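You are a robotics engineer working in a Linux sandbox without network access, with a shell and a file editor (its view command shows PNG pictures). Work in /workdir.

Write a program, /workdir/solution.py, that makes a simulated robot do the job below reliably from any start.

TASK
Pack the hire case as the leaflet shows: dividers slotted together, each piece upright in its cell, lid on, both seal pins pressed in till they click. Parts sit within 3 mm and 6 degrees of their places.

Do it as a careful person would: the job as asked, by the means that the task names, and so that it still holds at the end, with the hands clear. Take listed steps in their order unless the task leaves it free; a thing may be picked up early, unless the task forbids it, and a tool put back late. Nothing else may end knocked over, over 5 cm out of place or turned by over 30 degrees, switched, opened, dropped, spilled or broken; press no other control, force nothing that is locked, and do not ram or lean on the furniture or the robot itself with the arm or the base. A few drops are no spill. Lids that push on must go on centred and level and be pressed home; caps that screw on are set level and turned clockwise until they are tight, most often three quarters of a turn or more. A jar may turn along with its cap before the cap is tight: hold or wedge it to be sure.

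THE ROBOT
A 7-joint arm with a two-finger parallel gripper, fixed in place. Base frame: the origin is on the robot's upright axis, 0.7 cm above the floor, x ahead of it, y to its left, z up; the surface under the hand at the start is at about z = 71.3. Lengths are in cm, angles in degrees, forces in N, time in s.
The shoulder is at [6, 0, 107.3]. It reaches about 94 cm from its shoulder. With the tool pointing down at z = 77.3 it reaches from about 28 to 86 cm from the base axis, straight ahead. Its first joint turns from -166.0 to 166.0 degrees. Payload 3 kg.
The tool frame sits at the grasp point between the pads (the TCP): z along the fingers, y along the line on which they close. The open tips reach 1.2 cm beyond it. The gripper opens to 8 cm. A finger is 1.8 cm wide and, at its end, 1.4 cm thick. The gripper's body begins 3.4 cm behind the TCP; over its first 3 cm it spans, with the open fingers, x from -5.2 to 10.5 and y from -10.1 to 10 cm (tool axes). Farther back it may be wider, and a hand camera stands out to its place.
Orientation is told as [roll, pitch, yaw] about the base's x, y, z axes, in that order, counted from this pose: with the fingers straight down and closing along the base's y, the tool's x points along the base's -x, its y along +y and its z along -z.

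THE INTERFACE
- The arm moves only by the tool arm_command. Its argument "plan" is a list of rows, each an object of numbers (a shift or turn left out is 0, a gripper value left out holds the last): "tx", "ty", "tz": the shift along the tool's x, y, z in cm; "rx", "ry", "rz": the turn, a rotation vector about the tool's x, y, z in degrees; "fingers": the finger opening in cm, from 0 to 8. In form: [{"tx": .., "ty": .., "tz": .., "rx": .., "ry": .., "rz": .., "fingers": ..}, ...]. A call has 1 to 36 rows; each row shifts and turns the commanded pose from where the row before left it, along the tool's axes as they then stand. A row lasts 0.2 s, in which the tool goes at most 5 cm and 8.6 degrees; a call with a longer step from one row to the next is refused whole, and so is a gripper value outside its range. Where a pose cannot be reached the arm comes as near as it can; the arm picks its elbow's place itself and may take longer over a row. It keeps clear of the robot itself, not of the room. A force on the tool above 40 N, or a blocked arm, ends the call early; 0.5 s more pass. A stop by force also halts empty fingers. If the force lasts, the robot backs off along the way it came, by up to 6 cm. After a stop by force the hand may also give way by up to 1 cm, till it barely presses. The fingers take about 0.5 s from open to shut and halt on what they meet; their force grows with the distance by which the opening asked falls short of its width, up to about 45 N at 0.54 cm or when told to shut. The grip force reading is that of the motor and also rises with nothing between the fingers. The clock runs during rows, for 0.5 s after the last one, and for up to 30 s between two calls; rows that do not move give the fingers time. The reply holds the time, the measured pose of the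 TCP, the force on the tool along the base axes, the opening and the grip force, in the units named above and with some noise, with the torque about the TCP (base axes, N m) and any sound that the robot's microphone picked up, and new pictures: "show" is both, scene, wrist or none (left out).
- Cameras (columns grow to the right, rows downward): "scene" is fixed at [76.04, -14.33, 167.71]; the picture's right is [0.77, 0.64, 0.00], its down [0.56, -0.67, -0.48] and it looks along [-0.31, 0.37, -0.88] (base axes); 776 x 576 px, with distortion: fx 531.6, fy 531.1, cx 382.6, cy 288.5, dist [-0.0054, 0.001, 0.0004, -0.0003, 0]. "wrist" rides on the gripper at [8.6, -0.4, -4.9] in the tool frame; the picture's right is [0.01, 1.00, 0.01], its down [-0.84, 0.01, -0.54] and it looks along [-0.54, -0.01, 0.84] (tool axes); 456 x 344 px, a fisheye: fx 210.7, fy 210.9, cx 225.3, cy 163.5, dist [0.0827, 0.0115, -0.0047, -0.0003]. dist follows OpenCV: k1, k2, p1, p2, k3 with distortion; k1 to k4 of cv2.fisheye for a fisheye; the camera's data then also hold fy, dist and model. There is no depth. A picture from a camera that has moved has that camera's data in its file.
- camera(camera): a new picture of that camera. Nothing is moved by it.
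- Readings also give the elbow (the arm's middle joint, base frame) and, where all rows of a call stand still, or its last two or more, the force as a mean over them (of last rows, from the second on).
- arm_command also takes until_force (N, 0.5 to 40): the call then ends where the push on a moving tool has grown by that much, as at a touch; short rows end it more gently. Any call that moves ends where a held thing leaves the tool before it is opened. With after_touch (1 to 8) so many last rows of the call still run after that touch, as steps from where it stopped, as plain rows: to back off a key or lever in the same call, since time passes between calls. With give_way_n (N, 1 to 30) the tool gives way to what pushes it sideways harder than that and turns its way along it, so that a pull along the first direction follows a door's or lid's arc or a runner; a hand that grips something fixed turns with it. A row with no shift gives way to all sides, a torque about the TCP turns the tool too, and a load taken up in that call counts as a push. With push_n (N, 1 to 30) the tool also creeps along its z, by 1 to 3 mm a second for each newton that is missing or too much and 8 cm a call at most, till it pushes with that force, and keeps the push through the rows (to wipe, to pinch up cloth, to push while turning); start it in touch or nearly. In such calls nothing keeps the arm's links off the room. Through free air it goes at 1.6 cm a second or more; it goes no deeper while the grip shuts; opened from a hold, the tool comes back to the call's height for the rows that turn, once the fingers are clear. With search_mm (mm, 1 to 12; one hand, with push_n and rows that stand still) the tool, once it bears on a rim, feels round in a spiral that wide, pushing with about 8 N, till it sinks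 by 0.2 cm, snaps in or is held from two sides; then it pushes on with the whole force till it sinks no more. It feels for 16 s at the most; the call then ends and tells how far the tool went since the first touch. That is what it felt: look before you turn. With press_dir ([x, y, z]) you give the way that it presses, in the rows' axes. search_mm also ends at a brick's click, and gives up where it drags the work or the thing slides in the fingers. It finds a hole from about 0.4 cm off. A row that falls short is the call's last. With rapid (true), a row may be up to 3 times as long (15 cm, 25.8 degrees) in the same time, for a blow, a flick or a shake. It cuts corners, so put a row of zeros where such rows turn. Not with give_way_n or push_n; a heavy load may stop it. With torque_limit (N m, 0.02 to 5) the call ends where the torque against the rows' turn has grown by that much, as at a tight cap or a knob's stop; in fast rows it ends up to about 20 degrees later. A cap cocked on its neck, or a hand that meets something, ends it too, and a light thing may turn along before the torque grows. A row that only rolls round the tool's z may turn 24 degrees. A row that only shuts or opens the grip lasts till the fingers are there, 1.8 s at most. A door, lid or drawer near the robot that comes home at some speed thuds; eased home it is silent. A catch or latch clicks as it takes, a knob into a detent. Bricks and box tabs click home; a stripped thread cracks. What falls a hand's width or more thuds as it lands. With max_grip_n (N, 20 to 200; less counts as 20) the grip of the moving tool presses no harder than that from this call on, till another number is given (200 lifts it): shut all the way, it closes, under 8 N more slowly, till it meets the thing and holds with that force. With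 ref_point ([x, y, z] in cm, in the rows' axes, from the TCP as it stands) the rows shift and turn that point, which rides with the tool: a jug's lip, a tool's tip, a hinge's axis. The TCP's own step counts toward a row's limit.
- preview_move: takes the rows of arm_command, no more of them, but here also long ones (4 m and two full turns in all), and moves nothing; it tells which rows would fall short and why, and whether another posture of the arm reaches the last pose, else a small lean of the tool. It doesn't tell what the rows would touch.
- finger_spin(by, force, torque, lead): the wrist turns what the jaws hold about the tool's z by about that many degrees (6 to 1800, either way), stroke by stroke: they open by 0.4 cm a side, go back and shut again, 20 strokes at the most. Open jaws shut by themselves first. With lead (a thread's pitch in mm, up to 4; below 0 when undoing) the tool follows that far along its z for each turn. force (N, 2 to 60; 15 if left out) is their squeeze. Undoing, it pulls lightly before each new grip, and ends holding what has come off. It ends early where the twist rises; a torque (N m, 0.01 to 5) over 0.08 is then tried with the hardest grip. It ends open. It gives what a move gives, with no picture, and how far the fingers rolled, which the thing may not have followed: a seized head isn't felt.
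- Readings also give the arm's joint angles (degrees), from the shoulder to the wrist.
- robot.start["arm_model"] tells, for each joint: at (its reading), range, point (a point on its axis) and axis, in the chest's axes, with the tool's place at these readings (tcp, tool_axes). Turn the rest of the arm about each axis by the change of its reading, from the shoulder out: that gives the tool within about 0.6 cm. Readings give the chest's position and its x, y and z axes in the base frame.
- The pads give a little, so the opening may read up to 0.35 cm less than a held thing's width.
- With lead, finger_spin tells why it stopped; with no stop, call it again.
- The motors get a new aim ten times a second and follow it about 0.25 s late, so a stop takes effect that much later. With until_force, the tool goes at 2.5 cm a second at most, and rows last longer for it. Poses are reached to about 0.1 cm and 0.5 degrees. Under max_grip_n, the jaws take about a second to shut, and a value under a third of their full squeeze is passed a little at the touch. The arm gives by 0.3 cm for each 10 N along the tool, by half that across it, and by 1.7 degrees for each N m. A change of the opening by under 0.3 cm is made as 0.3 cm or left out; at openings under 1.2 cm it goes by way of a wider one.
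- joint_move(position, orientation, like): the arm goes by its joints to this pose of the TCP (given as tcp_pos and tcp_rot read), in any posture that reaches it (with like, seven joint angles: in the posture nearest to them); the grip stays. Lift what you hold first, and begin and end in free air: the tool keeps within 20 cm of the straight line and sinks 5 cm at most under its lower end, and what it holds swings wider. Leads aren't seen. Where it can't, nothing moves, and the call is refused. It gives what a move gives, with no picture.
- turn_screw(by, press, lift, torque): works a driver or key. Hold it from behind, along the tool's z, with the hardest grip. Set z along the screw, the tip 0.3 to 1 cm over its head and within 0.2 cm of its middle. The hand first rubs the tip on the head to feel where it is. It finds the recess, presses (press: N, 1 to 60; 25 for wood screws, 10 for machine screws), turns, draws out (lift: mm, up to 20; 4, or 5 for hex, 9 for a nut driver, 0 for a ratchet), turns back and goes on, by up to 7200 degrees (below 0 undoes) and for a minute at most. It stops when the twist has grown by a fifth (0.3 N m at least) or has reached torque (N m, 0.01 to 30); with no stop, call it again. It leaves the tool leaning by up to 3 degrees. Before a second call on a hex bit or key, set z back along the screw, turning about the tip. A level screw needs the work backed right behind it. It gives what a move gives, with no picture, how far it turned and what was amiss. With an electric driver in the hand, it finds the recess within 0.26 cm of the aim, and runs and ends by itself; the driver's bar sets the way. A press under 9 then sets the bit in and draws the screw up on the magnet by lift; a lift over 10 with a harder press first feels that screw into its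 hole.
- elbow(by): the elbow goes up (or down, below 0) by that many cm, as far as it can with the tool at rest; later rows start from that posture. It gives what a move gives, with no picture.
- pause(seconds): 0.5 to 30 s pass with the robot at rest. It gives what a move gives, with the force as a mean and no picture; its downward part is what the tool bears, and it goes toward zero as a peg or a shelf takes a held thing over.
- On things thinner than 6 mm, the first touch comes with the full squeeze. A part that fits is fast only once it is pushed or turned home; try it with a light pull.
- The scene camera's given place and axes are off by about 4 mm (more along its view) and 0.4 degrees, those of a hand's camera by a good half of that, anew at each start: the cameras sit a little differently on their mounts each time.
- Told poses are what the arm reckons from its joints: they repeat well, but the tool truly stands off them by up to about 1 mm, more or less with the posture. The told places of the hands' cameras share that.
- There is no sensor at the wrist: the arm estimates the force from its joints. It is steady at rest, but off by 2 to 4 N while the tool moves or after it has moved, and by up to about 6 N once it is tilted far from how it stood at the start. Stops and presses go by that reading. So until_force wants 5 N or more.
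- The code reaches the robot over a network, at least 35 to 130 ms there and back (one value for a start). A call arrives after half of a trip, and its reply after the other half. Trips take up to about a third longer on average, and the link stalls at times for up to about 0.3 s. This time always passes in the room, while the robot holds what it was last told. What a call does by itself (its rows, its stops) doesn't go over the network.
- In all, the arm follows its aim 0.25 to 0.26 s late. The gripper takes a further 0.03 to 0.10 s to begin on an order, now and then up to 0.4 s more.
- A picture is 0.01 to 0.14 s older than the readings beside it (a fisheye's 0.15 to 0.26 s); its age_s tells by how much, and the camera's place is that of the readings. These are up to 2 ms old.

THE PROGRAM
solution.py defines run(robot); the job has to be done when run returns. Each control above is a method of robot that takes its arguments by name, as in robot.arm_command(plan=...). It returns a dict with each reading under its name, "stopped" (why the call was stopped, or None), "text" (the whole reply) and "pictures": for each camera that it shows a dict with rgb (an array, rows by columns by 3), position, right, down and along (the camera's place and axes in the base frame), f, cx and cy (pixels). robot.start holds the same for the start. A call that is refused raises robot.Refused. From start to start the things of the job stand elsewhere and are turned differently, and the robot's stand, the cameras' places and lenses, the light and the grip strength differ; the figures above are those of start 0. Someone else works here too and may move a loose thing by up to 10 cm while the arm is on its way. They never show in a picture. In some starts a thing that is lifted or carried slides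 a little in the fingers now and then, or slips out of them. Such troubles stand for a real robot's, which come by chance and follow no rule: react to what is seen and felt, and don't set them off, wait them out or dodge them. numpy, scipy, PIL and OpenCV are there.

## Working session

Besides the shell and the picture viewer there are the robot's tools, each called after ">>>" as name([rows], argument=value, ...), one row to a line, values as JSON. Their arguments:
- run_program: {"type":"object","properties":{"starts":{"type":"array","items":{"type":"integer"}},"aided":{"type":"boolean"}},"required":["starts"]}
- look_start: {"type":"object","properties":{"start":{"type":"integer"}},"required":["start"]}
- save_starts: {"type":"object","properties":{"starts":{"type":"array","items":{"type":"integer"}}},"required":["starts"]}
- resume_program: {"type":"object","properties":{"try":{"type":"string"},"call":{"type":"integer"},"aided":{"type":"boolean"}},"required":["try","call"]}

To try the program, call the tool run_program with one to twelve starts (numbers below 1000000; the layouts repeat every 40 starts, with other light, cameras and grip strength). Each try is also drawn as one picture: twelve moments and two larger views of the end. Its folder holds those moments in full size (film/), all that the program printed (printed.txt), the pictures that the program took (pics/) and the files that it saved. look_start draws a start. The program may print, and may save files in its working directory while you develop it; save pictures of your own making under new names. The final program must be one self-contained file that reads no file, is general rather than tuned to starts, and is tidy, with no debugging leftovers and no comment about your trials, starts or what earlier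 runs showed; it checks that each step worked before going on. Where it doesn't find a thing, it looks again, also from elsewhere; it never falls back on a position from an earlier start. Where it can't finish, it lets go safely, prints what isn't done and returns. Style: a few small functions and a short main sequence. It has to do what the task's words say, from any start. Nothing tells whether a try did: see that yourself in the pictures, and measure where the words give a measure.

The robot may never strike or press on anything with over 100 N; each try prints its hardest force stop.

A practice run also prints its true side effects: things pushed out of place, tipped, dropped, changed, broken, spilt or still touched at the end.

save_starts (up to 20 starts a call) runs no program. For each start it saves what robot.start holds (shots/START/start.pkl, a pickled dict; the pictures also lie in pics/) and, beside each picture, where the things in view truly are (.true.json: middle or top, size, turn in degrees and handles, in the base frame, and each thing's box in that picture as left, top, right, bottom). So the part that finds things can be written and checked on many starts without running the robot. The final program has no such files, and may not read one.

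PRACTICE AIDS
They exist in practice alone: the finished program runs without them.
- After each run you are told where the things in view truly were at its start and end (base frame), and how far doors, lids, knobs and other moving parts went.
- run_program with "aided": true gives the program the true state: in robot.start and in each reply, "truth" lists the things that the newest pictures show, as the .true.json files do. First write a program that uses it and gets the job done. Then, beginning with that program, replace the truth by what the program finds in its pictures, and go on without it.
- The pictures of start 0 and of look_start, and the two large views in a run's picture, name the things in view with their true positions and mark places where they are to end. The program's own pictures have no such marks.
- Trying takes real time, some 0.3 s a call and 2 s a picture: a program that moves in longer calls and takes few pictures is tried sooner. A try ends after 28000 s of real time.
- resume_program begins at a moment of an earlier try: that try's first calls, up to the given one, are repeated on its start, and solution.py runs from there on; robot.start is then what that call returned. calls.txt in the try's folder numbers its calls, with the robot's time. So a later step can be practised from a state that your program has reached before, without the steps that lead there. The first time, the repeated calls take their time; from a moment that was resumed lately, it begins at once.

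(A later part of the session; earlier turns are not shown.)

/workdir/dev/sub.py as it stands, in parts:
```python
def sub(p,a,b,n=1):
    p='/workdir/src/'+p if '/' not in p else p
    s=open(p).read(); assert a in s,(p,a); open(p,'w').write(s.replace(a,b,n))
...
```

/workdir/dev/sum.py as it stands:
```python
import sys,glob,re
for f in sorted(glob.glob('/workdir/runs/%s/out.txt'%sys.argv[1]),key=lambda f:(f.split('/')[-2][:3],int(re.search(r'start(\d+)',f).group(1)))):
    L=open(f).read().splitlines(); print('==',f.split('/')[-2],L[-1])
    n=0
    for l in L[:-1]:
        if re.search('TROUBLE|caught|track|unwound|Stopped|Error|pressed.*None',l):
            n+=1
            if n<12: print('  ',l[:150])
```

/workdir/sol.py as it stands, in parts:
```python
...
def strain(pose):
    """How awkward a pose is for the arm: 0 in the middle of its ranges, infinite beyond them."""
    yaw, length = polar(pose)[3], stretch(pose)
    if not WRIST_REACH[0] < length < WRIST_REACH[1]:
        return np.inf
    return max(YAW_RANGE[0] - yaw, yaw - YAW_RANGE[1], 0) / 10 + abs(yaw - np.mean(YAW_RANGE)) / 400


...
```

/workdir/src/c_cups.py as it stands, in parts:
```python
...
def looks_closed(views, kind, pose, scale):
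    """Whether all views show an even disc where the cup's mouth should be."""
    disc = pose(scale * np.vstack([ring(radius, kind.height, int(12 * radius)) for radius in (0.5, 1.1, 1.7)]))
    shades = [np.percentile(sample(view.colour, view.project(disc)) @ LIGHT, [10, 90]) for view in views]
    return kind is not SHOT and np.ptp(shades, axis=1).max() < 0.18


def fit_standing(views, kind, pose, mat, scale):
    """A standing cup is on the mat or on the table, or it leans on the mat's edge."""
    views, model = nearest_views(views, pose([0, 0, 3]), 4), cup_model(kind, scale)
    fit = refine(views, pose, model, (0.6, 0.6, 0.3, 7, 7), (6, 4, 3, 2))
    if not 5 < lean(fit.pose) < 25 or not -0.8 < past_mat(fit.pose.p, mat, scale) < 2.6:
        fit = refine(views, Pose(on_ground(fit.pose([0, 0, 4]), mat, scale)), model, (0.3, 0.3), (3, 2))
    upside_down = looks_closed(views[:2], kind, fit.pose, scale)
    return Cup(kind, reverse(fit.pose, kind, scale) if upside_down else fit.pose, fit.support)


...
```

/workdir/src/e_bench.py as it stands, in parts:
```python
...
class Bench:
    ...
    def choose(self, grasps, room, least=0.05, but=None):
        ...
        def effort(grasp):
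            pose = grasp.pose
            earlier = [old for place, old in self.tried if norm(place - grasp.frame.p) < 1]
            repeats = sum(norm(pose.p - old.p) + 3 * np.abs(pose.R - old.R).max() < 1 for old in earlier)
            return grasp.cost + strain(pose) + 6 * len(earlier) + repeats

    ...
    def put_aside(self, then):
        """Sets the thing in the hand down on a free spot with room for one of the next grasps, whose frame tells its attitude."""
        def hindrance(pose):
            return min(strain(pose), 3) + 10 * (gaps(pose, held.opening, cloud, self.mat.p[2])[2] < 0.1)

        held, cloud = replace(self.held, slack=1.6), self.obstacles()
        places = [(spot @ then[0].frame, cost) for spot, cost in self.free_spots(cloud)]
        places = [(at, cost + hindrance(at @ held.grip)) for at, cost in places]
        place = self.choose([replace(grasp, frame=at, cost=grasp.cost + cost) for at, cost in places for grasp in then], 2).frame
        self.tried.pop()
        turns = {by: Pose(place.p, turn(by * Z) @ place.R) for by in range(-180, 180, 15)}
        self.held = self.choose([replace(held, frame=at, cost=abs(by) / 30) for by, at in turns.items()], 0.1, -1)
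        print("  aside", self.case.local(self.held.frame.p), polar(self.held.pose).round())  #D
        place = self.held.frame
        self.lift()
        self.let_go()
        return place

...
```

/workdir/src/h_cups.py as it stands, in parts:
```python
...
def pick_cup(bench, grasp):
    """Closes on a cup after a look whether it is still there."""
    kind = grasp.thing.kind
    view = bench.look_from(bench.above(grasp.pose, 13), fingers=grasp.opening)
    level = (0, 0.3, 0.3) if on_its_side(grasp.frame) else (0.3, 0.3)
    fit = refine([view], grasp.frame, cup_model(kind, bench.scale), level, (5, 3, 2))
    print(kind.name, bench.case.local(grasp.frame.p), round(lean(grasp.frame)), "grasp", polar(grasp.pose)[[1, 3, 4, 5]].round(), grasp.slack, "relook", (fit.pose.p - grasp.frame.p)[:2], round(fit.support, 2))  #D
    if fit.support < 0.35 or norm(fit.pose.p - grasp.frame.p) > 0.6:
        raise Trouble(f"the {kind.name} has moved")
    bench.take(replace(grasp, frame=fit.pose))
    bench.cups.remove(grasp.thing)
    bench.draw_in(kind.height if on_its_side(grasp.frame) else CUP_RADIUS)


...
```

View /tmp/a.png

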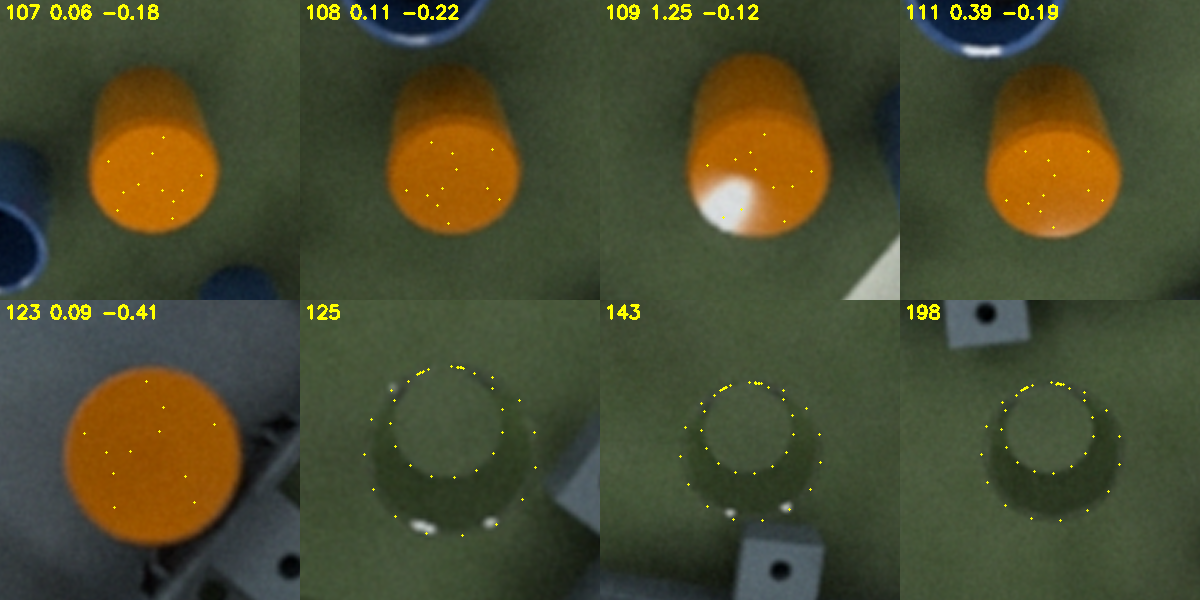

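```bash
cd /workdir && cat > /tmp/e.py <<'E'
exec(open('dev/sub.py').read())
sub('src/c_cups.py','Whether all views show an even disc','Whether most views show an even disc')
sub('src/c_cups.py','np.ptp(shades, axis=1).max() < 0.18','np.median(np.ptp(shades, axis=1)) < 0.18')
sub('src/c_cups.py','looks_closed(views[:2],','looks_closed(views[:3],')
sub('src/h_cups.py','if fit.support < 0.35 or norm','if fit.support < 0.25 or norm')
sub('src/e_bench.py','6 * len(earlier) + repeats','6 * len(earlier) + 4 * repeats ** 2')
sub('src/e_bench.py','min(strain(pose), 3) +','min(strain(pose), 10) +')
sub('src/e_bench.py','cost=abs(by) / 30) for by, at in turns','cost=abs(by) / 15) for by, at in turns')
E
python3 /tmp/e.py; dev/mk.sh dev/harness.py; cat dev/ev_find.py; (ulimit -v 6000000; timeout 550 python3 dev/ev_find.py 2>&1 | tail -20)
```

```text
exec(open('/workdir/dev/td.py').read())
from multiprocessing import Pool
cv2.setNumThreads(1)
def first_survey(r):
    sv=[j for j in r.idx if 'survey_cups' in r.L[j][3] and 'examine' not in r.L[j][3]]
    sv=[j for j in sv if j<sv[0]+9]
    return sv if len(sv)>=6 else None
def job(p):
    r=Run(p[14:]); sv=first_survey(r); s=r.scale; mat=r.case.nudged([-2.45*s,-4.32*s,0,0,0,0])
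    V=[r.view(j) for j in sv]; T={}
    for j in sv:
        for t in r.L[j][2].get('truth') or []:
            if 'glass' in t['name'] or 'pot' in t['name']:
                if all(norm(np.subtract(k,t['centre']))>1 for k in T): T[tuple(t['centre'])]=t
    spots = r.case(grid(np.arange(-40 if len(sv)>6 else -24, 54, 0.45), np.arange(-29, 26, 0.45), -0.2)); out=[]
    C=find_cups(V,spots,mat,s); left=list(T.values())
    for c in C:
        mid=c.pose([0,0,3]); t=min(T.values(),key=lambda t:norm(flat(t['centre']-mid))); d=norm(flat(t['centre']-mid))
        if d<.7 and t['name']==c.kind.name:
            left.remove(t)
            if c.support<=.4 or lean(c.pose)>45: out.append(('weak',round(lean(c.pose)),c.kind.name[:2],round(float(c.support),2)))
        elif c.support>.33 and not (c.kind is POT and c.support>.5): out.append(('FALSE',c.kind.name[:2],round(float(c.support),2),r.case.local(mid)[:2].round().tolist(),round(float(d),1)))
    out+=[('MISS',t['name'][:2],r.case.local(np.array(t['centre']))[:2].round().tolist(),t['tilt']) for t in left]
    return p[14:],out
if __name__=='__main__':
    P={}
    for p in sorted(glob.glob('/workdir/runs/'+(sys.argv[1] if sys.argv[1:] else '0*'))):
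        if os.path.exists(p+'/cal.pkl') and os.path.exists(p+'/log.pkl'):
            r=Run(p[14:])
            if r.truth and first_survey(r): P[r.k]=p
    print(len(P))
    for n,o in Pool(2).map(job,list(P.values())):
        if o: print(n,o)
27
030_start1 [('weak', 0, 'sh', 0.4), ('FALSE', 'sh', 0.36, [52.0, -28.0], 13.4)]
012_start3 [('weak', 0, 'sh', 0.35)]
015_start19 [('weak', 0, 'sh', 0.39)]
031_start22 [('weak', 9, 'sh', 0.38)]
016_start27 [('weak', 12, 'sh', 0.39), ('FALSE', 'sh', 0.38, [-8.0, -27.0], 15.9)]
020_start13 [('weak', 0, 'sh', 0.36)]
031_start16 [('weak', 10, 'sh', 0.39), ('weak', 9, 'sh', 0.38)]
027_start17 [('weak', 11, 'sh', 0.4), ('FALSE', 'sh', 0.34, [-24.0, -17.0], 35.0)]
017_start20 [('weak', 9, 'sh', 0.38)]
031_start25 [('FALSE', 'sh', 0.33, [-8.0, -29.0], 12.5)]
```

>>> run_program(starts=[48,49,51,62,63,43,67,77,45,46,53,54], aided=true)

```text
start 48: the program ran to its end; ended at 1539 s after 599 calls; force stops 0; side effects: none; picture: runs/032_start48/film.png
truly, at the start (base frame, cm): long divider middle [16.3, 61.4, 75.1], turned 141.0 degrees; long divider middle [17.9, 63.3, 75.1], turned 141.0 degrees; short divider middle [11.6, 55.5, 75.1], turned 141.0 degrees; short divider middle [13.2, 57.4, 75.1], turned 141.0 degrees; short divider middle [14.7, 59.4, 75.1], turned 141.0 degrees; shot glass middle [82.0, 41.5, 75.9], turned 156.0 degrees; shot glass middle [57.2, 36.5, 76.2], turned -169.0 degrees; shot glass middle [52.5, 30.8, 76.2], turned 18.0 degrees; shot glass middle [65.8, 44.2, 76.2], turned -33.0 degrees; votive glass middle [56.5, 19.2, 76.1], turned -96.0 degrees; votive glass middle [72.8, 17.0, 75.5], turned -58.0 degrees; votive glass middle [72.7, 34.1, 76.1], turned -106.0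 degrees; votive glass middle [87.0, 35.1, 75.5], turned -166.0 degrees; sauce pot middle [65.9, 9.4, 75.4], turned -100.0 degrees; sauce pot middle [61.3, 29.3, 76.0], turned 73.0 degrees; sauce pot middle [74.9, 28.0, 76.0], turned 35.0 degrees
truly, at the end (base frame, cm): long divider middle [44.5, 49.5, 75.5], turned 142.0 degrees; long divider middle [48.0, 54.0, 75.5], turned 142.0 degrees; short divider middle [46.2, 51.8, 75.5], turned 52.0 degrees; short divider middle [41.7, 55.3, 75.5], turned 52.0 degrees; short divider middle [50.8, 48.2, 75.5], turned 52.0 degrees; shot glass middle [44.9, 45.4, 76.5], turned 75.0 degrees; shot glass middle [52.2, 54.5, 76.5], turned -150.0 degrees; shot glass middle [47.5, 58.1, 76.5], turned 37.0 degrees; shot glass middle [40.4, 48.9, 76.5], turned -11.0 degrees; votive glass middle [48.5, 49.9, 76.4], turned -60.0 degrees; votive glass middle [39.4, 56.9, 76.4], turned -15.0 degrees; votive glass middle [44.0, 53.5, 76.4], turned -84.0 degrees; votive glass middle [53.0, 46.3, 76.4], turned 67.0 degrees; sauce pot middle [56.7, 50.9, 76.4], turned -70.0 degrees; sauce pot middle [42.9, 61.6, 76.4], turned 95.0 degrees; sauce pot middle [35.8, 52.5, 76.4], turned 75.0 degrees
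cpu 64 calls 600 pics 182

start 49: the program ran to its end; ended at 1553 s after 596 calls; force stops 0; side effects: hc pin1 on the floor; picture: runs/032_start49/film.png
truly, at the start (base frame, cm): long divider middle [25.8, 57.1, 73.7], turned 139.0 degrees; long divider middle [27.5, 59.0, 73.7], turned 139.0 degrees; short divider middle [19.2, 51.5, 73.7], turned -29.0 degrees; short divider middle [22.4, 53.2, 73.7], turned 139.0 degrees; short divider middle [23.3, 56.7, 73.7], turned 136.0 degrees; shot glass middle [67.1, 14.7, 74.8], turned -169.0 degrees; shot glass middle [80.5, 24.1, 74.8], turned 109.0 degrees; shot glass middle [61.0, 10.8, 74.5], turned 131.0 degrees; shot glass middle [66.7, 55.4, 74.5], turned 122.0 degrees; votive glass middle [71.7, 9.2, 74.7], turned 46.0 degrees; votive glass middle [73.9, 37.7, 74.7], turned 61.0 degrees; votive glass middle [54.7, 16.4, 74.4], turned 41.0 degrees; votive glass middle [71.4, 24.3, 74.7], turned 158.0 degrees; sauce pot middle [53.5, 27.9, 74.6], turned 167.0 degrees; sauce pot middle [45.2, 35.9, 74.6], turned -49.0 degrees; sauce pot middle [85.5, 15.4, 74.0], turned -51.0 degrees
truly, at the end (base frame, cm): long divider middle [54.1, 43.4, 74.1], turned 140.0 degrees; long divider middle [57.9, 47.9, 74.1], turned 140.0 degrees; short divider middle [56.0, 45.6, 74.1], turned -130.0 degrees; short divider middle [60.5, 41.8, 74.1], turned 50.0 degrees; short divider middle [51.5, 49.5, 74.1], turned 50.0 degrees; shot glass middle [50.0, 43.0, 75.2], turned -164.0 degrees; shot glass middle [57.6, 51.9, 75.2], turned 144.0 degrees; shot glass middle [62.1, 48.2, 75.2], turned 161.0 degrees; shot glass middle [54.4, 39.3, 75.2], turned 23.0 degrees; votive glass middle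 [58.2, 43.7, 75.1], turned 51.0 degrees; votive glass middle [49.3, 51.4, 75.1], turned 81.0 degrees; votive glass middle [62.8, 39.8, 75.1], turned 116.0 degrees; votive glass middle [53.8, 47.5, 75.1], turned -167.0 degrees; sauce pot middle [53.0, 55.8, 75.0], turned -174.0 degrees; sauce pot middle [66.6, 44.4, 75.0], turned -44.0 degrees; sauce pot middle [58.9, 35.2, 75.0], turned -1.0 degrees
cpu 54 calls 597 pics 220

start 51: the program ran to its end; ended at 1513 s after 587 calls; force stops 0; side effects: none; picture: runs/032_start51/film.png
truly, at the start (base frame, cm): long divider middle [0.0, 69.1, 75.4], turned 130.0 degrees; long divider middle [2.4, 70.2, 75.4], turned 136.0 degrees; short divider middle [-6.9, 62.9, 75.4], turned 135.0 degrees; short divider middle [-3.1, 64.4, 75.4], turned -38.0 degrees; short divider middle [-1.3, 66.3, 75.4], turned 136.0 degrees; shot glass middle [7.3, 48.5, 76.5], turned -28.0 degrees; shot glass middle [26.4, 32.4, 76.5], turned -114.0 degrees; shot glass middle [58.6, 21.9, 76.2], turned 69.0 degrees; shot glass middle [64.7, 35.5, 76.5], turned -144.0 degrees; votive glass middle [33.8, 28.2, 76.4], turned -80.0 degrees; votive glass middle [48.2, 44.1, 76.4], turned -127.0 degrees; votive glass middle [50.2, 19.9, 76.4], turned -112.0 degrees; votive glass middle [59.7, 31.8, 76.4], turned 85.0 degrees; sauce pot middle [53.7, 47.4, 76.3], turned 31.0 degrees; sauce pot middle [41.1, 14.2, 76.1], turned 24.0 degrees; sauce pot middle [62.3, 42.6, 76.3], turned 14.0 degrees
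truly, at the end (base frame, cm): long divider middle [33.5, 57.6, 75.8], turned 136.0 degrees; long divider middle [29.3, 53.1, 75.8], turned 136.0 degrees; short divider middle [31.4, 55.4, 75.8], turned 47.0 degrees; short divider middle [35.9, 51.1, 75.8], turned -133.0 degrees; short divider middle [27.0, 59.6, 75.8], turned 46.0 degrees; shot glass middle [37.9, 57.8, 76.9], turned -71.0 degrees; shot glass middle [24.9, 53.1, 76.9], turned -127.0 degrees; shot glass middle [29.4, 48.8, 76.9], turned -170.0 degrees; shot glass middle [33.5, 62.0, 76.9], turned -128.0 degrees; votive glass middle [24.6, 61.8, 76.8], turned -78.0 degrees; votive glass middle [38.1, 49.0, 76.8], turned -112.0 degrees; votive glass middle [33.6, 53.3, 76.8], turned -95.0 degrees; votive glass middle [29.1, 57.5, 76.8], turned 101.0 degrees; sauce pot middle [29.0, 66.2, 76.7], turned 31.0 degrees; sauce pot middle [20.4, 57.1, 76.7], turned 56.0 degrees; sauce pot middle [33.8, 44.6, 76.7], turned 30.0 degrees
cpu 71 calls 588 pics 213

start 62: the program ran to its end; ended at 1437 s after 564 calls; force stops 0; side effects: none; picture: runs/032_start62/film.png
truly, at the start (base frame, cm): long divider middle [30.4, 50.3, 74.5], turned 132.0 degrees; long divider middle [32.3, 52.1, 74.5], turned 132.0 degrees; short divider middle [24.7, 45.2, 74.5], turned 132.0 degrees; short divider middle [26.6, 46.9, 74.5], turned 132.0 degrees; short divider middle [28.5, 48.6, 74.5], turned -47.0 degrees; shot glass middle [43.0, 22.9, 75.5], turned -49.0 degrees; shot glass middle [53.7, 8.2, 75.2], turned -155.0 degrees; shot glass middle [91.0, 13.2, 75.5], turned 50.0 degrees; shot glass middle [64.9, 8.3, 75.5], turned 101.0 degrees; votive glass middle [66.9, -1.5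, 75.4], turned 105.0 degrees; votive glass middle [54.1, 19.7, 75.4], turned -8.0 degrees; votive glass middle [93.3, 20.3, 75.1], turned -91.0 degrees; votive glass middle [74.1, 3.5, 75.4], turned 61.0 degrees; sauce pot middle [77.6, 14.9, 75.3], turned 113.0 degrees; sauce pot middle [84.8, 29.1, 74.8], turned -16.0 degrees; sauce pot middle [82.8, 17.7, 75.3], turned 17.0 degrees
truly, at the end (base frame, cm): long divider middle [56.8, 34.0, 74.9], turned 133.0 degrees; long divider middle [61.1, 38.0, 74.9], turned 133.0 degrees; short divider middle [58.9, 36.0, 74.9], turned 43.0 degrees; short divider middle [55.0, 40.3, 74.9], turned 43.0 degrees; short divider middle [62.9, 31.7, 74.9], turned -137.0 degrees; shot glass middle [61.3, 42.1, 75.9], turned -36.0 degrees; shot glass middle [65.2, 37.8, 75.9], turned -127.0 degrees; shot glass middle [52.6, 34.2, 75.9], turned 92.0 degrees; shot glass middle [56.6, 29.6, 75.9], turned 123.0 degrees; votive glass middle [52.9, 42.5, 75.8], turned 147.0 degrees; votive glass middle [60.9, 33.8, 75.8], turned 20.0 degrees; votive glass middle [64.9, 29.5, 75.8], turned -96.0 degrees; votive glass middle [57.0, 38.2, 75.8], turned 103.0 degrees; sauce pot middle [69.3, 33.5, 75.7], turned 140.0 degrees; sauce pot middle [60.6, 25.5, 75.7], turned 42.0 degrees; sauce pot middle [48.6, 38.5, 75.7], turned 76.0 degrees
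cpu 53 calls 565 pics 171

start 63: the program ran to its end; ended at 1311 s after 528 calls; force stops 0; side effects: none; picture: runs/032_start63/film.png
truly, at the start (base frame, cm): long divider middle [29.3, 46.6, 75.1], turned 133.0 degrees; long divider middle [32.5, 48.6, 75.1], turned 134.0 degrees; short divider middle [24.1, 40.8, 75.1], turned 126.0 degrees; short divider middle [25.5, 43.1, 75.1], turned 133.0 degrees; short divider middle [27.4, 44.8, 75.1], turned 133.0 degrees; shot glass middle [40.6, 17.6, 75.8], turned 133.0 degrees; shot glass middle [70.6, -13.4, 75.6], turned -138.0 degrees; shot glass middle [79.6, 2.7, 76.1], turned 143.0 degrees; shot glass middle [63.7, 0.8, 76.1], turned -2.0 degrees; votive glass middle [64.5, 12.4, 76.0], turned -73.0 degrees; votive glass middle [77.5, -7.1, 75.5], turned 21.0 degrees; votive glass middle [92.4, 15.6, 75.8], turned -164.0 degrees; votive glass middle [51.7, 16.1, 76.0], turned 82.0 degrees; sauce pot middle [82.3, 22.8, 75.9], turned 159.0 degrees; sauce pot middle [76.8, 9.7, 75.9], turned -49.0 degrees; sauce pot middle [52.8, 9.5, 75.9], turned 23.0 degrees
truly, at the end (base frame, cm): long divider middle [55.8, 29.9, 75.4], turned 132.0 degrees; long divider middle [60.1, 33.8, 75.4], turned 132.0 degrees; short divider middle [58.0, 31.8, 75.5], turned 42.0 degrees; short divider middle [54.1, 36.2, 75.5], turned 41.0 degrees; short divider middle [61.8, 27.5, 75.5], turned 42.0 degrees; shot glass middle [64.3, 33.5, 76.5], turned 144.0 degrees; shot glass middle [51.7, 30.1, 76.5], turned -81.0 degrees; shot glass middle [55.4, 25.6, 76.5], turned 169.0 degrees; shot glass middle [60.5, 37.8, 76.5], turned 40.0 degrees; votive glass middle [52.1, 38.4, 76.4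], turned -46.0 degrees; votive glass middle [59.9, 29.5, 76.4], turned 64.0 degrees; votive glass middle [63.7, 25.1, 76.4], turned 19.0 degrees; votive glass middle [56.0, 33.9, 76.4], turned 109.0 degrees; sauce pot middle [56.5, 42.1, 76.3], turned -174.0 degrees; sauce pot middle [59.5, 21.3, 76.3], turned -27.0 degrees; sauce pot middle [68.2, 29.2, 76.3], turned 57.0 degrees
cpu 52 calls 529 pics 159

start 43: the program ran to its end; ended at 1334 s after 511 calls; force stops 0; side effects: none; picture: runs/032_start43/film.png
truly, at the start (base frame, cm): long divider middle [9.3, 52.1, 74.0], turned 136.0 degrees; long divider middle [11.2, 54.0, 74.0], turned 136.0 degrees; short divider middle [3.6, 46.3, 74.0], turned 136.0 degrees; short divider middle [5.5, 48.2, 74.0], turned 136.0 degrees; short divider middle [7.4, 50.1, 74.0], turned 136.0 degrees; shot glass middle [43.4, 14.4, 75.1], turned -24.0 degrees; shot glass middle [54.1, 23.2, 75.1], turned 179.0 degrees; shot glass middle [55.6, -0.3, 75.1], turned 34.0 degrees; shot glass middle [53.9, 13.1, 75.1], turned -144.0 degrees; votive glass middle [60.9, 22.1, 75.0], turned 119.0 degrees; votive glass middle [51.0, -0.5, 75.0], turned -123.0 degrees; votive glass middle [58.9, 36.7, 75.0], turned 39.0 degrees; votive glass middle [60.0, 29.0, 75.0], turned -19.0 degrees; sauce pot middle [50.1, 5.5, 74.9], turned -20.0 degrees; sauce pot middle [66.6, 4.5, 74.7], turned 42.0 degrees; sauce pot middle [31.9, 21.1, 74.9], turned 5.0 degrees
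truly, at the end (base frame, cm): long divider middle [42.4, 40.9, 74.4], turned 136.0 degrees; long divider middle [38.1, 36.4, 74.4], turned 136.0 degrees; short divider middle [40.2, 38.7, 74.4], turned 46.0 degrees; short divider middle [35.8, 43.0, 74.4], turned 46.0 degrees; short divider middle [44.7, 34.3, 74.4], turned 46.0 degrees; shot glass middle [33.6, 36.2, 75.5], turned 7.0 degrees; shot glass middle [46.9, 40.9, 75.5], turned -165.0 degrees; shot glass middle [38.1, 31.9, 75.5], turned 49.0 degrees; shot glass middle [42.3, 45.2, 75.5], turned -113.0 degrees; votive glass middle [42.5, 36.5, 75.4], turned 177.0 degrees; votive glass middle [47.0, 32.2, 75.4], turned -2.0 degrees; votive glass middle [38.0, 40.7, 75.4], turned 85.0 degrees; votive glass middle [33.6, 45.1, 75.4], turned 54.0 degrees; sauce pot middle [29.2, 40.7, 75.3], turned 25.0 degrees; sauce pot middle [42.7, 27.7, 75.3], turned 178.0 degrees; sauce pot middle [51.3, 36.6, 75.3], turned 6.0 degrees
cpu 58 calls 512 pics 177

start 67: the program ran to its end; ended at 1466 s after 580 calls; force stops 0; side effects: none; picture: runs/032_start67/film.png
truly, at the start (base frame, cm): long divider middle [16.1, 44.4, 75.0], turned 140.0 degrees; long divider middle [17.0, 45.9, 75.0], turned 140.0 degrees; short divider middle [10.5, 38.1, 75.0], turned 140.0 degrees; short divider middle [12.1, 40.0, 75.0], turned 140.0 degrees; short divider middle [13.7, 42.0, 75.0], turned -39.0 degrees; shot glass middle [59.1, 18.5, 76.0], turned -25.0 degrees; shot glass middle [64.3, -6.7, 75.8], turned 62.0 degrees; shot glass middle [71.2, -1.8, 75.4], turned 40.0 degrees; shot glass middle [51.8, 47.2, 75.4], turned 15.0 degrees; votive glass middle [56.4, 10.2, 75.9], turned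 -46.0 degrees; votive glass middle [37.9, 15.7, 75.9], turned -99.0 degrees; votive glass middle [75.8, 10.9, 75.9], turned -110.0 degrees; votive glass middle [47.9, 10.2, 75.9], turned 115.0 degrees; sauce pot middle [75.9, 26.9, 75.6], turned -24.0 degrees; sauce pot middle [71.2, 14.1, 75.8], turned 165.0 degrees; sauce pot middle [80.4, 19.3, 75.8], turned -43.0 degrees
truly, at the end (base frame, cm): long divider middle [47.4, 35.9, 75.3], turned 140.0 degrees; long divider middle [43.6, 31.4, 75.3], turned 140.0 degrees; short divider middle [45.5, 33.7, 75.3], turned 50.0 degrees; short divider middle [41.0, 37.4, 75.3], turned 50.0 degrees; short divider middle [50.0, 30.0, 75.3], turned -131.0 degrees; shot glass middle [51.5, 36.3, 76.4], turned 11.0 degrees; shot glass middle [39.5, 30.9, 76.4], turned 83.0 degrees; shot glass middle [44.1, 27.3, 76.4], turned 136.0 degrees; shot glass middle [47.0, 40.0, 76.4], turned 21.0 degrees; votive glass middle [43.2, 35.5, 76.3], turned -10.0 degrees; votive glass middle [47.7, 31.8, 76.3], turned -79.0 degrees; votive glass middle [52.4, 28.1, 76.3], turned -16.0 degrees; votive glass middle [38.6, 39.2, 76.3], turned 151.0 degrees; sauce pot middle [48.5, 23.5, 76.2], turned 4.0 degrees; sauce pot middle [56.1, 32.7, 76.2], turned -159.0 degrees; sauce pot middle [42.4, 43.8, 76.2], turned -8.0 degrees
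cpu 73 calls 581 pics 181

start 77: the program ran to its end; ended at 1316 s after 512 calls; force stops 0; side effects: none; picture: runs/032_start77/film.png
truly, at the start (base frame, cm): long divider middle [24.6, 52.3, 73.9], turned -45.0 degrees; long divider middle [26.4, 54.1, 73.9], turned 135.0 degrees; short divider middle [17.0, 47.9, 73.9], turned 132.0 degrees; short divider middle [21.1, 48.8, 73.9], turned 135.0 degrees; short divider middle [22.9, 50.6, 73.9], turned 134.0 degrees; shot glass middle [41.9, 19.8, 74.6], turned -120.0 degrees; shot glass middle [65.5, 6.6, 74.9], turned -162.0 degrees; shot glass middle [80.1, 6.5, 74.3], turned 10.0 degrees; shot glass middle [82.0, 30.1, 74.6], turned -99.0 degrees; votive glass middle [67.3, 24.9, 74.8], turned 0.0 degrees; votive glass middle [57.0, 3.5, 74.2], turned -152.0 degrees; votive glass middle [70.3, 17.0, 74.8], turned 154.0 degrees; votive glass middle [90.5, 21.6, 74.2], turned -134.0 degrees; sauce pot middle [53.7, 13.7, 74.7], turned -119.0 degrees; sauce pot middle [71.1, -2.3, 74.2], turned 49.0 degrees; sauce pot middle [76.4, 13.2, 74.7], turned 166.0 degrees
truly, at the end (base frame, cm): long divider middle [51.0, 37.3, 74.2], turned -45.0 degrees; long divider middle [55.0, 41.4, 74.2], turned 135.0 degrees; short divider middle [53.0, 39.4, 74.2], turned 45.0 degrees; short divider middle [49.0, 43.5, 74.2], turned 45.0 degrees; short divider middle [57.1, 35.3, 74.2], turned 45.0 degrees; shot glass middle [55.1, 45.3, 75.3], turned -105.0 degrees; shot glass middle [59.2, 41.4, 75.3], turned -116.0 degrees; shot glass middle [46.9, 37.2, 75.3], turned 25.0 degrees; shot glass middle [51.0, 33.3, 75.3], turned -158.0 degrees; votive glass middle [51.1, 41.4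, 75.2], turned 15.0 degrees; votive glass middle [46.9, 45.5, 75.2], turned -107.0 degrees; votive glass middle [54.9, 37.3, 75.2], turned -131.0 degrees; votive glass middle [59.0, 33.2, 75.2], turned 91.0 degrees; sauce pot middle [63.2, 37.2, 75.1], turned -90.0 degrees; sauce pot middle [42.9, 41.3, 75.1], turned 94.0 degrees; sauce pot middle [55.0, 29.1, 75.1], turned -156.0 degrees
cpu 70 calls 513 pics 179

start 45: the program ran to its end; ended at 1583 s after 606 calls; force stops 0; side effects: none; picture: runs/032_start45/film.png
truly, at the start (base frame, cm): long divider middle [17.5, 59.8, 74.5], turned 136.0 degrees; long divider middle [19.3, 61.7, 74.5], turned 136.0 degrees; short divider middle [13.8, 52.0, 74.5], turned 130.0 degrees; short divider middle [13.8, 56.0, 74.5], turned -50.0 degrees; short divider middle [14.9, 59.2, 74.5], turned 133.0 degrees; shot glass middle [63.1, 34.7, 75.6], turned -172.0 degrees; shot glass middle [41.4, 25.1, 75.6], turned 41.0 degrees; shot glass middle [69.4, 42.7, 75.6], turned -135.0 degrees; shot glass middle [77.9, 17.8, 75.0], turned 139.0 degrees; votive glass middle [28.9, 36.2, 75.5], turned 45.0 degrees; votive glass middle [65.9, 24.5, 75.5], turned -29.0 degrees; votive glass middle [74.3, 36.5, 75.5], turned 157.0 degrees; votive glass middle [84.1, 28.1, 75.5], turned -85.0 degrees; sauce pot middle [66.0, 9.1, 75.4], turned 144.0 degrees; sauce pot middle [68.7, 17.6, 75.4], turned -39.0 degrees; sauce pot middle [74.3, 23.1, 75.4], turned 67.0 degrees
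truly, at the end (base frame, cm): long divider middle [45.6, 44.9, 74.9], turned 136.0 degrees; long divider middle [49.8, 49.2, 74.9], turned 136.0 degrees; short divider middle [43.4, 51.2, 74.9], turned 46.0 degrees; short divider middle [52.1, 42.9, 74.9], turned -134.0 degrees; short divider middle [47.8, 47.0, 74.9], turned 46.0 degrees; shot glass middle [41.2, 44.8, 75.9], turned -157.0 degrees; shot glass middle [54.0, 49.2, 75.9], turned 57.0 degrees; shot glass middle [49.8, 53.4, 75.9], turned -119.0 degrees; shot glass middle [45.8, 40.5, 75.9], turned 140.0 degrees; votive glass middle [45.6, 49.1, 75.8], turned 31.0 degrees; votive glass middle [50.0, 44.9, 75.8], turned -57.0 degrees; votive glass middle [41.3, 53.3, 75.8], turned 173.0 degrees; votive glass middle [54.4, 40.7, 75.8], turned -54.0 degrees; sauce pot middle [50.1, 36.4, 75.8], turned -172.0 degrees; sauce pot middle [45.5, 57.7, 75.8], turned -8.0 degrees; sauce pot middle [37.1, 49.0, 75.8], turned 99.0 degrees
cpu 78 calls 607 pics 209

start 46: the program ran to its end; ended at 1571 s after 556 calls; force stops 0; side effects: none; picture: runs/032_start46/film.png
truly, at the start (base frame, cm): long divider middle [7.5, 49.3, 74.0], turned 138.0 degrees; long divider middle [9.3, 51.3, 74.0], turned 138.0 degrees; short divider middle [0.7, 43.0, 74.0], turned 137.0 degrees; short divider middle [3.9, 45.3, 74.0], turned 138.0 degrees; short divider middle [5.7, 47.3, 74.0], turned 138.0 degrees; shot glass middle [41.4, 4.0, 74.8], turned -110.0 degrees; shot glass middle [55.4, 5.9, 75.1], turned -141.0 degrees; shot glass middle [70.3, 21.8, 75.1], turned 105.0 degrees; shot glass middle [58.5, 30.4, 75.1], turned 174.0 degrees; votive glass middle [59.6, -3.6, 74.7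], turned 58.0 degrees; votive glass middle [29.3, 19.8, 75.0], turned 11.0 degrees; votive glass middle [68.7, 10.3, 75.0], turned -4.0 degrees; votive glass middle [36.9, 13.7, 75.0], turned 72.0 degrees; sauce pot middle [70.1, 28.9, 74.6], turned -170.0 degrees; sauce pot middle [48.2, -1.7, 74.7], turned 64.0 degrees; sauce pot middle [54.9, 21.9, 74.9], turned -122.0 degrees
truly, at the end (base frame, cm): long divider middle [36.8, 35.0, 74.4], turned 139.0 degrees; long divider middle [40.9, 39.6, 74.4], turned 139.0 degrees; short divider middle [38.8, 37.3, 74.4], turned 49.0 degrees; short divider middle [34.2, 41.4, 74.4], turned 48.0 degrees; short divider middle [43.5, 33.3, 74.4], turned 49.0 degrees; shot glass middle [37.1, 30.6, 75.5], turned -62.0 degrees; shot glass middle [32.4, 34.7, 75.5], turned -92.0 degrees; shot glass middle [45.3, 40.0, 75.5], turned 139.0 degrees; shot glass middle [40.6, 44.0, 75.5], turned -167.0 degrees; votive glass middle [45.8, 31.2, 75.4], turned -179.0 degrees; votive glass middle [31.7, 43.3, 75.4], turned 14.0 degrees; votive glass middle [41.2, 35.3, 75.4], turned 59.0 degrees; votive glass middle [36.6, 39.3, 75.4], turned 90.0 degrees; sauce pot middle [27.8, 38.8, 75.3], turned -151.0 degrees; sauce pot middle [50.0, 35.7, 75.3], turned 113.0 degrees; sauce pot middle [41.8, 26.5, 75.3], turned -104.0 degrees
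cpu 59 calls 557 pics 210

start 53: the program ran to its end; ended at 1413 s after 526 calls; force stops 0; side effects: none; picture: runs/032_start53/film.png
truly, at the start (base frame, cm): long divider middle [12.4, 67.1, 73.5], turned 140.0 degrees; long divider middle [14.1, 69.1, 73.5], turned 140.0 degrees; short divider middle [7.5, 61.3, 73.5], turned 140.0 degrees; short divider middle [9.2, 63.2, 73.5], turned 140.0 degrees; short divider middle [10.8, 65.2, 73.5], turned 140.0 degrees; shot glass middle [60.4, 21.7, 74.6], turned -47.0 degrees; shot glass middle [32.5, 35.8, 74.3], turned 94.0 degrees; shot glass middle [45.8, 72.7, 74.3], turned -108.0 degrees; shot glass middle [54.4, 30.2, 74.6], turned 50.0 degrees; votive glass middle [68.1, 21.2, 73.9], turned -135.0 degrees; votive glass middle [76.2, 46.8, 74.2], turned 5.0 degrees; votive glass middle [66.2, 40.4, 74.5], turned 158.0 degrees; votive glass middle [58.4, 62.0, 74.2], turned 41.0 degrees; sauce pot middle [41.6, 32.0, 74.4], turned -6.0 degrees; sauce pot middle [62.1, 14.5, 73.8], turned 134.0 degrees; sauce pot middle [65.3, 56.2, 74.1], turned 90.0 degrees
truly, at the end (base frame, cm): long divider middle [41.1, 54.2, 73.9], turned 141.0 degrees; long divider middle [44.8, 58.7, 73.9], turned 141.0 degrees; short divider middle [43.0, 56.5, 73.9], turned 51.0 degrees; short divider middle [38.5, 60.2, 73.9], turned 51.0 degrees; short divider middle [47.5, 52.7, 73.9], turned 51.0 degrees; shot glass middle [37.0, 53.7, 74.9], turned -12.0 degrees; shot glass middle [48.9, 59.1, 74.9], turned 84.0 degrees; shot glass middle [41.5, 50.1, 74.9], turned 138.0 degrees; shot glass middle [44.4, 62.9, 74.9], turned 71.0 degrees; votive glass middle [36.1, 62.0, 74.8], turned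 -85.0 degrees; votive glass middle [49.7, 50.9, 74.8], turned -78.0 degrees; votive glass middle [40.6, 58.4, 74.8], turned 149.0 degrees; votive glass middle [45.1, 54.5, 74.8], turned -43.0 degrees; sauce pot middle [53.5, 55.5, 74.8], turned 0.0 degrees; sauce pot middle [39.8, 66.5, 74.8], turned 169.0 degrees; sauce pot middle [46.1, 46.4, 74.8], turned -159.0 degrees
cpu 57 calls 527 pics 187

start 54: the program ran to its end; ended at 616 s after 159 calls; force stops 2, the hardest at 852 N; side effects: hc lid is still touched; picture: runs/032_start54/film.png
truly, at the start (base frame, cm): long divider middle [24.4, 43.7, 73.6], turned 130.0 degrees; long divider middle [27.1, 45.9, 73.6], turned 131.0 degrees; short divider middle [19.4, 39.3, 73.6], turned 131.0 degrees; short divider middle [22.0, 40.0, 73.6], turned 131.0 degrees; short divider middle [23.2, 42.6, 73.6], turned 131.0 degrees; shot glass middle [47.6, 14.8, 74.6], turned 76.0 degrees; shot glass middle [73.2, 18.8, 74.6], turned 20.0 degrees; shot glass middle [62.7, 12.2, 74.6], turned -101.0 degrees; shot glass middle [84.3, 14.8, 74.3], turned -23.0 degrees; votive glass middle [49.0, -0.5, 74.3], turned 110.0 degrees; votive glass middle [58.4, 0.3, 74.5], turned 148.0 degrees; votive glass middle [46.6, 7.4, 74.5], turned -2.0 degrees; votive glass middle [73.0, 27.7, 74.3], turned 129.0 degrees; sauce pot middle [59.6, -9.1, 74.5], turned -180.0 degrees; sauce pot middle [81.3, -0.1, 74.2], turned -64.0 degrees; sauce pot middle [73.1, 5.3, 74.5], turned -67.0 degrees
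truly, at the end (base frame, cm): long divider middle [26.3, 47.6, 73.6], turned 127.0 degrees; long divider middle [28.9, 49.5, 73.2], turned 127.0 degrees; short divider middle [21.3, 43.7, 73.6], turned 127.0 degrees; short divider middle [24.1, 44.3, 73.6], turned 127.0 degrees; short divider middle [25.4, 46.8, 73.6], turned 127.0 degrees; shot glass middle [47.9, 17.4, 74.6], turned 74.0 degrees; shot glass middle [73.9, 19.7, 74.6], turned 14.0 degrees; shot glass middle [63.0, 13.9, 74.6], turned -104.0 degrees; shot glass middle [84.9, 15.3, 74.3], turned -29.0 degrees; votive glass middle [47.2, 2.2, 74.0], turned 180.0 degrees; votive glass middle [58.1, 2.4, 74.5], turned 155.0 degrees; votive glass middle [46.2, 9.8, 74.5], turned 0.0 degrees; votive glass middle [79.1, 22.9, 74.0], turned 141.0 degrees; sauce pot middle [58.4, -7.1, 74.5], turned 176.0 degrees; sauce pot middle [80.9, 0.1, 74.2], turned -64.0 degrees; sauce pot middle [72.7, 6.2, 74.5], turned -71.0 degrees
cpu 82 calls 160 pics 139
```

```bash
cd /workdir; python3 dev/sum.py '032_*' | cut -c1-260; echo; cut -c1-230 runs/032_start54/out.txt
```

```text
== 032_start43 cpu 58 calls 512 pics 177
   [115]   caught [ 0.11 -0.05  4.07]
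   [180]   track [ 0.03 -0.12  0.  ] -0.2 0.96
   [201] TROUBLE stopped in row 5: the held thing left the tool; the commanded pose is now the measured one
== 032_start45 cpu 78 calls 607 pics 209
   [57]   track [0.12 0.03 0.  ] -0.11 0.93
   [86]   track [0.13 0.02 0.  ] 0.02 0.91
   [299] TROUBLE stopped in row 5: the held thing left the tool; the commanded pose is now the measured one
   [385] TROUBLE stopped in row 7: the held thing left the tool; the commanded pose is now the measured one
   [455] TROUBLE stopped in row 7: the held thing left the tool; the commanded pose is now the measured one
   [476] TROUBLE stopped in row 5: the held thing left the tool; the commanded pose is now the measured one
   [484]   unwound [35.7, -23.2, 14.7, 141.3, 6.6, 61.4, -5.6]
   [499] TROUBLE stopped in row 14: the held thing left the tool; the commanded pose is now the measured one
   [550] TROUBLE something is in the hand's way
== 032_start46 cpu 59 calls 557 pics 210
   [179]   track [ 0.04 -0.16  0.  ] -0.04 0.99
   [208]   track [ 0.02 -0.13  0.  ] 0.12 0.99
   [248]   unwound [37.0, -22.9, 14.3, 142.0, 6.1, 60.2, -4.8]
   [311]   track [0.14 0.07 0.  ] 0.36 1.0
== 032_start48 cpu 64 calls 600 pics 182
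   [107]   track [ 0.11 -0.05  0.  ] 0.46 0.86
   [136]   track [ 0.13 -0.11  0.  ] 0.54 0.99
   [153]   track [-0.16  0.01  0.  ] 0.04 0.78
   [165]   track [ 0.15 -0.12  0.  ] 0.39 1.0
   [194]   track [ 0.05 -0.16  0.  ] -0.33 0.94
   [355] TROUBLE the fingers missed
   [405]   track [-0.14  0.05  0.  ] 0.11 0.61
   [416]   track [0.16 0.02 0.  ] -0.06 0.8
   [432]   track [ 0.07 -0.08  0.  ] -0.08 0.59
   [443]   track [-0.18  0.05  0.  ] 0.14 0.57
   [462] TROUBLE the lid doesn't go on
== 032_start49 cpu 54 calls 597 pics 220
   [101]   track [-0.11 -0.06  0.  ] -0.04 0.99
   [113]   track [0.13 0.02 0.  ] 0.05 0.61
   [384]   track [-0.12 -0.07  0.  ] 0.13 0.58
   [401]   track [ 0.14 -0.03  0.  ] -0.11 0.83
   [485] TROUBLE the pin doesn't go into its hole
   [551] TROUBLE no loose pin is to be seen
   [561] TROUBLE no loose pin is to be seen
   [571] TROUBLE no loose pin is to be seen
   [581] TROUBLE no loose pin is to be seen
   [591] TROUBLE no loose pin is to be seen
   [593] Stopped because no loose pin is to be seen. Not done: seal pins.
== 032_start51 cpu 71 calls 588 pics 213
   [148] TROUBLE the hand has no room
   [182] TROUBLE the hand has no room
   [340]   track [-0.09  0.21  0.  ] 0.11 0.96
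   [357]   track [ 0.02 -0.13  0.  ] -0.14 0.89
   [458]   track [-0.02  0.02  0.  ] 0.11 0.6
== 032_start53 cpu 57 calls 527 pics 187
   [104]   track [0.19 0.03 0.  ] 0.01 0.88
   [133]   track [ 0.12 -0.01  0.  ] 0.31 0.86
   [293]   track [0.23 0.11 0.  ] 0.7 0.96
   [372]   track [-0.01  0.14  0.  ] 0.2 0.89
   [403]   track [-0.08  0.01  0.  ] 0.05 0.59
   [420]   track [ 0.12 -0.12  0.  ] -0.15 0.62
== 032_start54 cpu 82 calls 160 pics 139
   [47] TROUBLE stopped in row 5: the force on the tool passed its limit at 852 N (the readings are from after the stop); the commanded pose is now the m
   [54]   track [-0.24  0.07  0.  ] -0.84 0.12
   [56]   track again [-0.35  0.02  0.  ] 6.37 0.95
   [65] TROUBLE stopped in row 12: the force on the tool passed its limit at 45 N (the readings are from after the stop); the commanded pose is now the m
   [91] TROUBLE no such divider is to be seen
   [121] TROUBLE no such divider is to be seen
   [153] TROUBLE no such divider is to be seen
   [156] Stopped because no such divider is to be seen. Not done: dividers, pieces, lid, seal pins.
== 032_start62 cpu 53 calls 565 pics 171
   [124]   track [ 0.03 -0.15  0.  ] 0.07 0.99
   [295]   unwound [23.3, -22.6, 12.2, 140.9, 5.2, 61.6, -4.3]
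   [511] TROUBLE a pose is out of reach
== 032_start63 cpu 52 calls 529 pics 159
   [122]   track [ 0.01 -0.17  0.  ] 0.0 0.94
   [205]   unwound [15.4, -23.8, 17.3, 140.6, 8.0, 62.4, -6.7]
   [255]   track [ 0.56 -0.3   0.  ] -1.25 0.8
   [401]   track [-0.1  0.   0. ] 0.14 0.44
   [403]   track again [-0.05  0.01  0.  ] -0.09 0.81
== 032_start67 cpu 73 calls 581 pics 181
   [130]   track [ 0.12 -0.11  0.  ] 0.12 0.99
   [159]   track [-0.04 -0.14  0.  ] 0.01 1.0
   [188]   track [ 0.03 -0.14  0.  ] -0.39 0.97
   [390] TROUBLE the sauce pot doesn't go into its cell
== 032_start77 cpu 70 calls 513 pics 179
   [199]   track [ 0.03 -0.13  0.  ] -0.34 0.99
   [487] TROUBLE the hand has no room
   [492] TROUBLE the hand has no room
   [497] TROUBLE the hand has no room
   [502] TROUBLE the hand has no room
   [507] TROUBLE the hand has no room
   [509] Stopped because the hand has no room. Not done: seal pins.

[9] case [53.29 29.1  71.86] 0.9859145653429333 0.9343065693430657 [ 0.02 -0.   -0.27 -0.08  0.12 -0.35] leaflet [ 3.92 25.6  -0.46]
[19] cups [('vo', 25.1, -15.0, 0, 0.76), ('vo', 12.0, -19.3, 0, 0.7), ('vo', 13.8, 13.4, 10, 0.65), ('vo', 19.7, -22.1, 10, 0.63), ('sa', 30.9, -0.7, 0, 0.76), ('sa', 33.0, -20.2, 0, 0.74), ('sa', 39.8, 2.0, 13, 0.73), ('sa', 41.3
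[22] pin [ -5.87 -22.15   0.32] -126 88 0.97
[25] pin [ 19.88 -23.88   0.61] 24 90 0.36
[27] pin [ 18.4  -23.29   0.39] -83 90 0.33
[29] pin [ 18.28 -14.91   0.99] 96 90 1.0
[32] floor -0.11546084336963247 [-1.9, 0.1, 1.2]
[33] case [53.29 29.1  71.74] 0.977552919445902 0.942458587619878 [ 0.04 -0.07  0.08 -0.1   0.01 -0.18] mat [-2.53 -4.27  0.  ] leaflet [ 3.41 24.91 -0.48]
[40] store [-28.03   2.62  -0.12] [(23.4, -29.8, -9.0, 0.0), (23.4, -29.9, -12.5, 0.0), (17.4, -29.8, -14.0, 0.0), (17.4, -29.8, -19.1, 0.0), (17.4, -28.7, -16.6, 0.0)] 5
[43] divider 23.4 grasp [-1.69  0.    3.16] 1.0 relook [0.05 0.04 0.  ] 0.96
[47] TROUBLE stopped in row 5: the force on the tool passed its limit at 852 N (the readings are from after the stop); the commanded pose is now the measured one
[49]   down [-0.05  0.49  6.06] [ 1.   -0.2   0.08] 1.89
[54]   track [-0.24  0.07  0.  ] -0.84 0.12
[56]   track again [-0.35  0.02  0.  ] 6.37 0.95
[56]   seen [-0.18  0.1   1.76] [ 0.04 -8.32 -0.58] 0.07
[65] TROUBLE stopped in row 12: the force on the tool passed its limit at 45 N (the readings are from after the stop); the commanded pose is now the measured one
[68]   seen [-0.12  0.01  0.47] [ 0.    1.52 -0.1 ] 0.05
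[75] cups [('vo', 22.0, -16.4, 0, 0.74), ('vo', 8.2, -18.8, 0, 0.72), ('vo', 23.4, 12.9, 0, 0.67), ('vo', 14.2, -23.9, 0, 0.62), ('sa', 30.1, -3.6, 0, 0.72), ('sa', 28.7, -23.1, 0, 0.58), ('sh', 32.8, 10.9, 10, 0.52), ('sh', 17.8,
[78] pin [ -7.91 -21.49   0.24] -132 90 0.94
[81] pin [ 16.55 -15.76   0.98] 86 90 0.98
[88]   stray score 0.74
[91]   fallen 17.4 [-32.86  -2.68  -0.29] 44 False
[91] store [-30.61 -20.72  -0.29] [(17.4, -34.9, -4.4, 0.0), (17.4, -33.0, -11.2, 0.0)] 2
[91] TROUBLE no such divider is to be seen
[94]   seen [0.   0.05 0.02] [-0.    0.24 -0.38] 0.03
[101] cups [('vo', 8.3, -18.9, 0, 0.74), ('vo', 22.1, -16.4, 0, 0.7), ('vo', 23.5, 12.9, 0, 0.64), ('vo', 14.3, -23.9, 0, 0.6), ('sa', 30.2, -3.6, 0, 0.71), ('sa', 28.8, -23.1, 0, 0.56), ('sh', 21.8, 7.0, 0, 0.5), ('sh', 17.8, -4.
[104] pin [ -7.85 -21.49   0.26] -132 90 0.9
[107] pin [ 13.11 -23.21   0.2 ] 61 113 0.42
[109] pin [ 14.9  -24.98   0.61] 11 85 0.35
[111] pin [ 16.6  -15.77   0.98] 87 90 0.98
[118]   stray score 0.73
[121]   fallen 17.4 [-32.97  -2.7   -0.18] 43 False
[121] store [-30.99 -20.45   0.  ] [(17.4, -34.9, -4.5, 0.0), (17.4, -33.0, -11.2, 0.0)] 2
[121] TROUBLE no such divider is to be seen
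[124]   seen [0.08 0.01 0.63] [-0.01  4.1  -0.32] 0.06
[131] cups [('vo', 8.3, -18.9, 0, 0.74), ('vo', 22.0, -16.4, 0, 0.72), ('vo', 23.5, 13.0, 0, 0.68), ('vo', 14.2, -23.9, 0, 0.63), ('sa', 30.2, -3.6, 0, 0.73), ('sa', 28.8, -23.1, 0, 0.55), ('sh', 21.8, 7.0, 0, 0.51), ('sh', 32.9, 
[134] pin [ -7.86 -21.5    0.26] -132 89 0.94
[137] pin [ 13.53 -22.58   0.5 ] -85 79 0.44
[139] pin [ 15.54 -24.14   0.49] -113 77 0.3
[141] pin [ 15.2  -24.16   0.28] -74 79 0.35
[143] pin [ 16.58 -15.78   0.98] 87 90 0.99
[150]   stray score 0.72
[153]   fallen 23.4 [-31.57  -2.98  -0.19] 45 False
[153] store [-8.18 19.63  0.23] [(17.4, -34.9, -4.4, 0.0)] 1
[153] TROUBLE no such divider is to be seen
[156]   seen [-0.12  0.03  0.48] [-0.    1.61 -0.29] 0.05
[156] Stopped because no such divider is to be seen. Not done: dividers, pieces, lid, seal pins.
cpu 82 calls 160 pics 139
```

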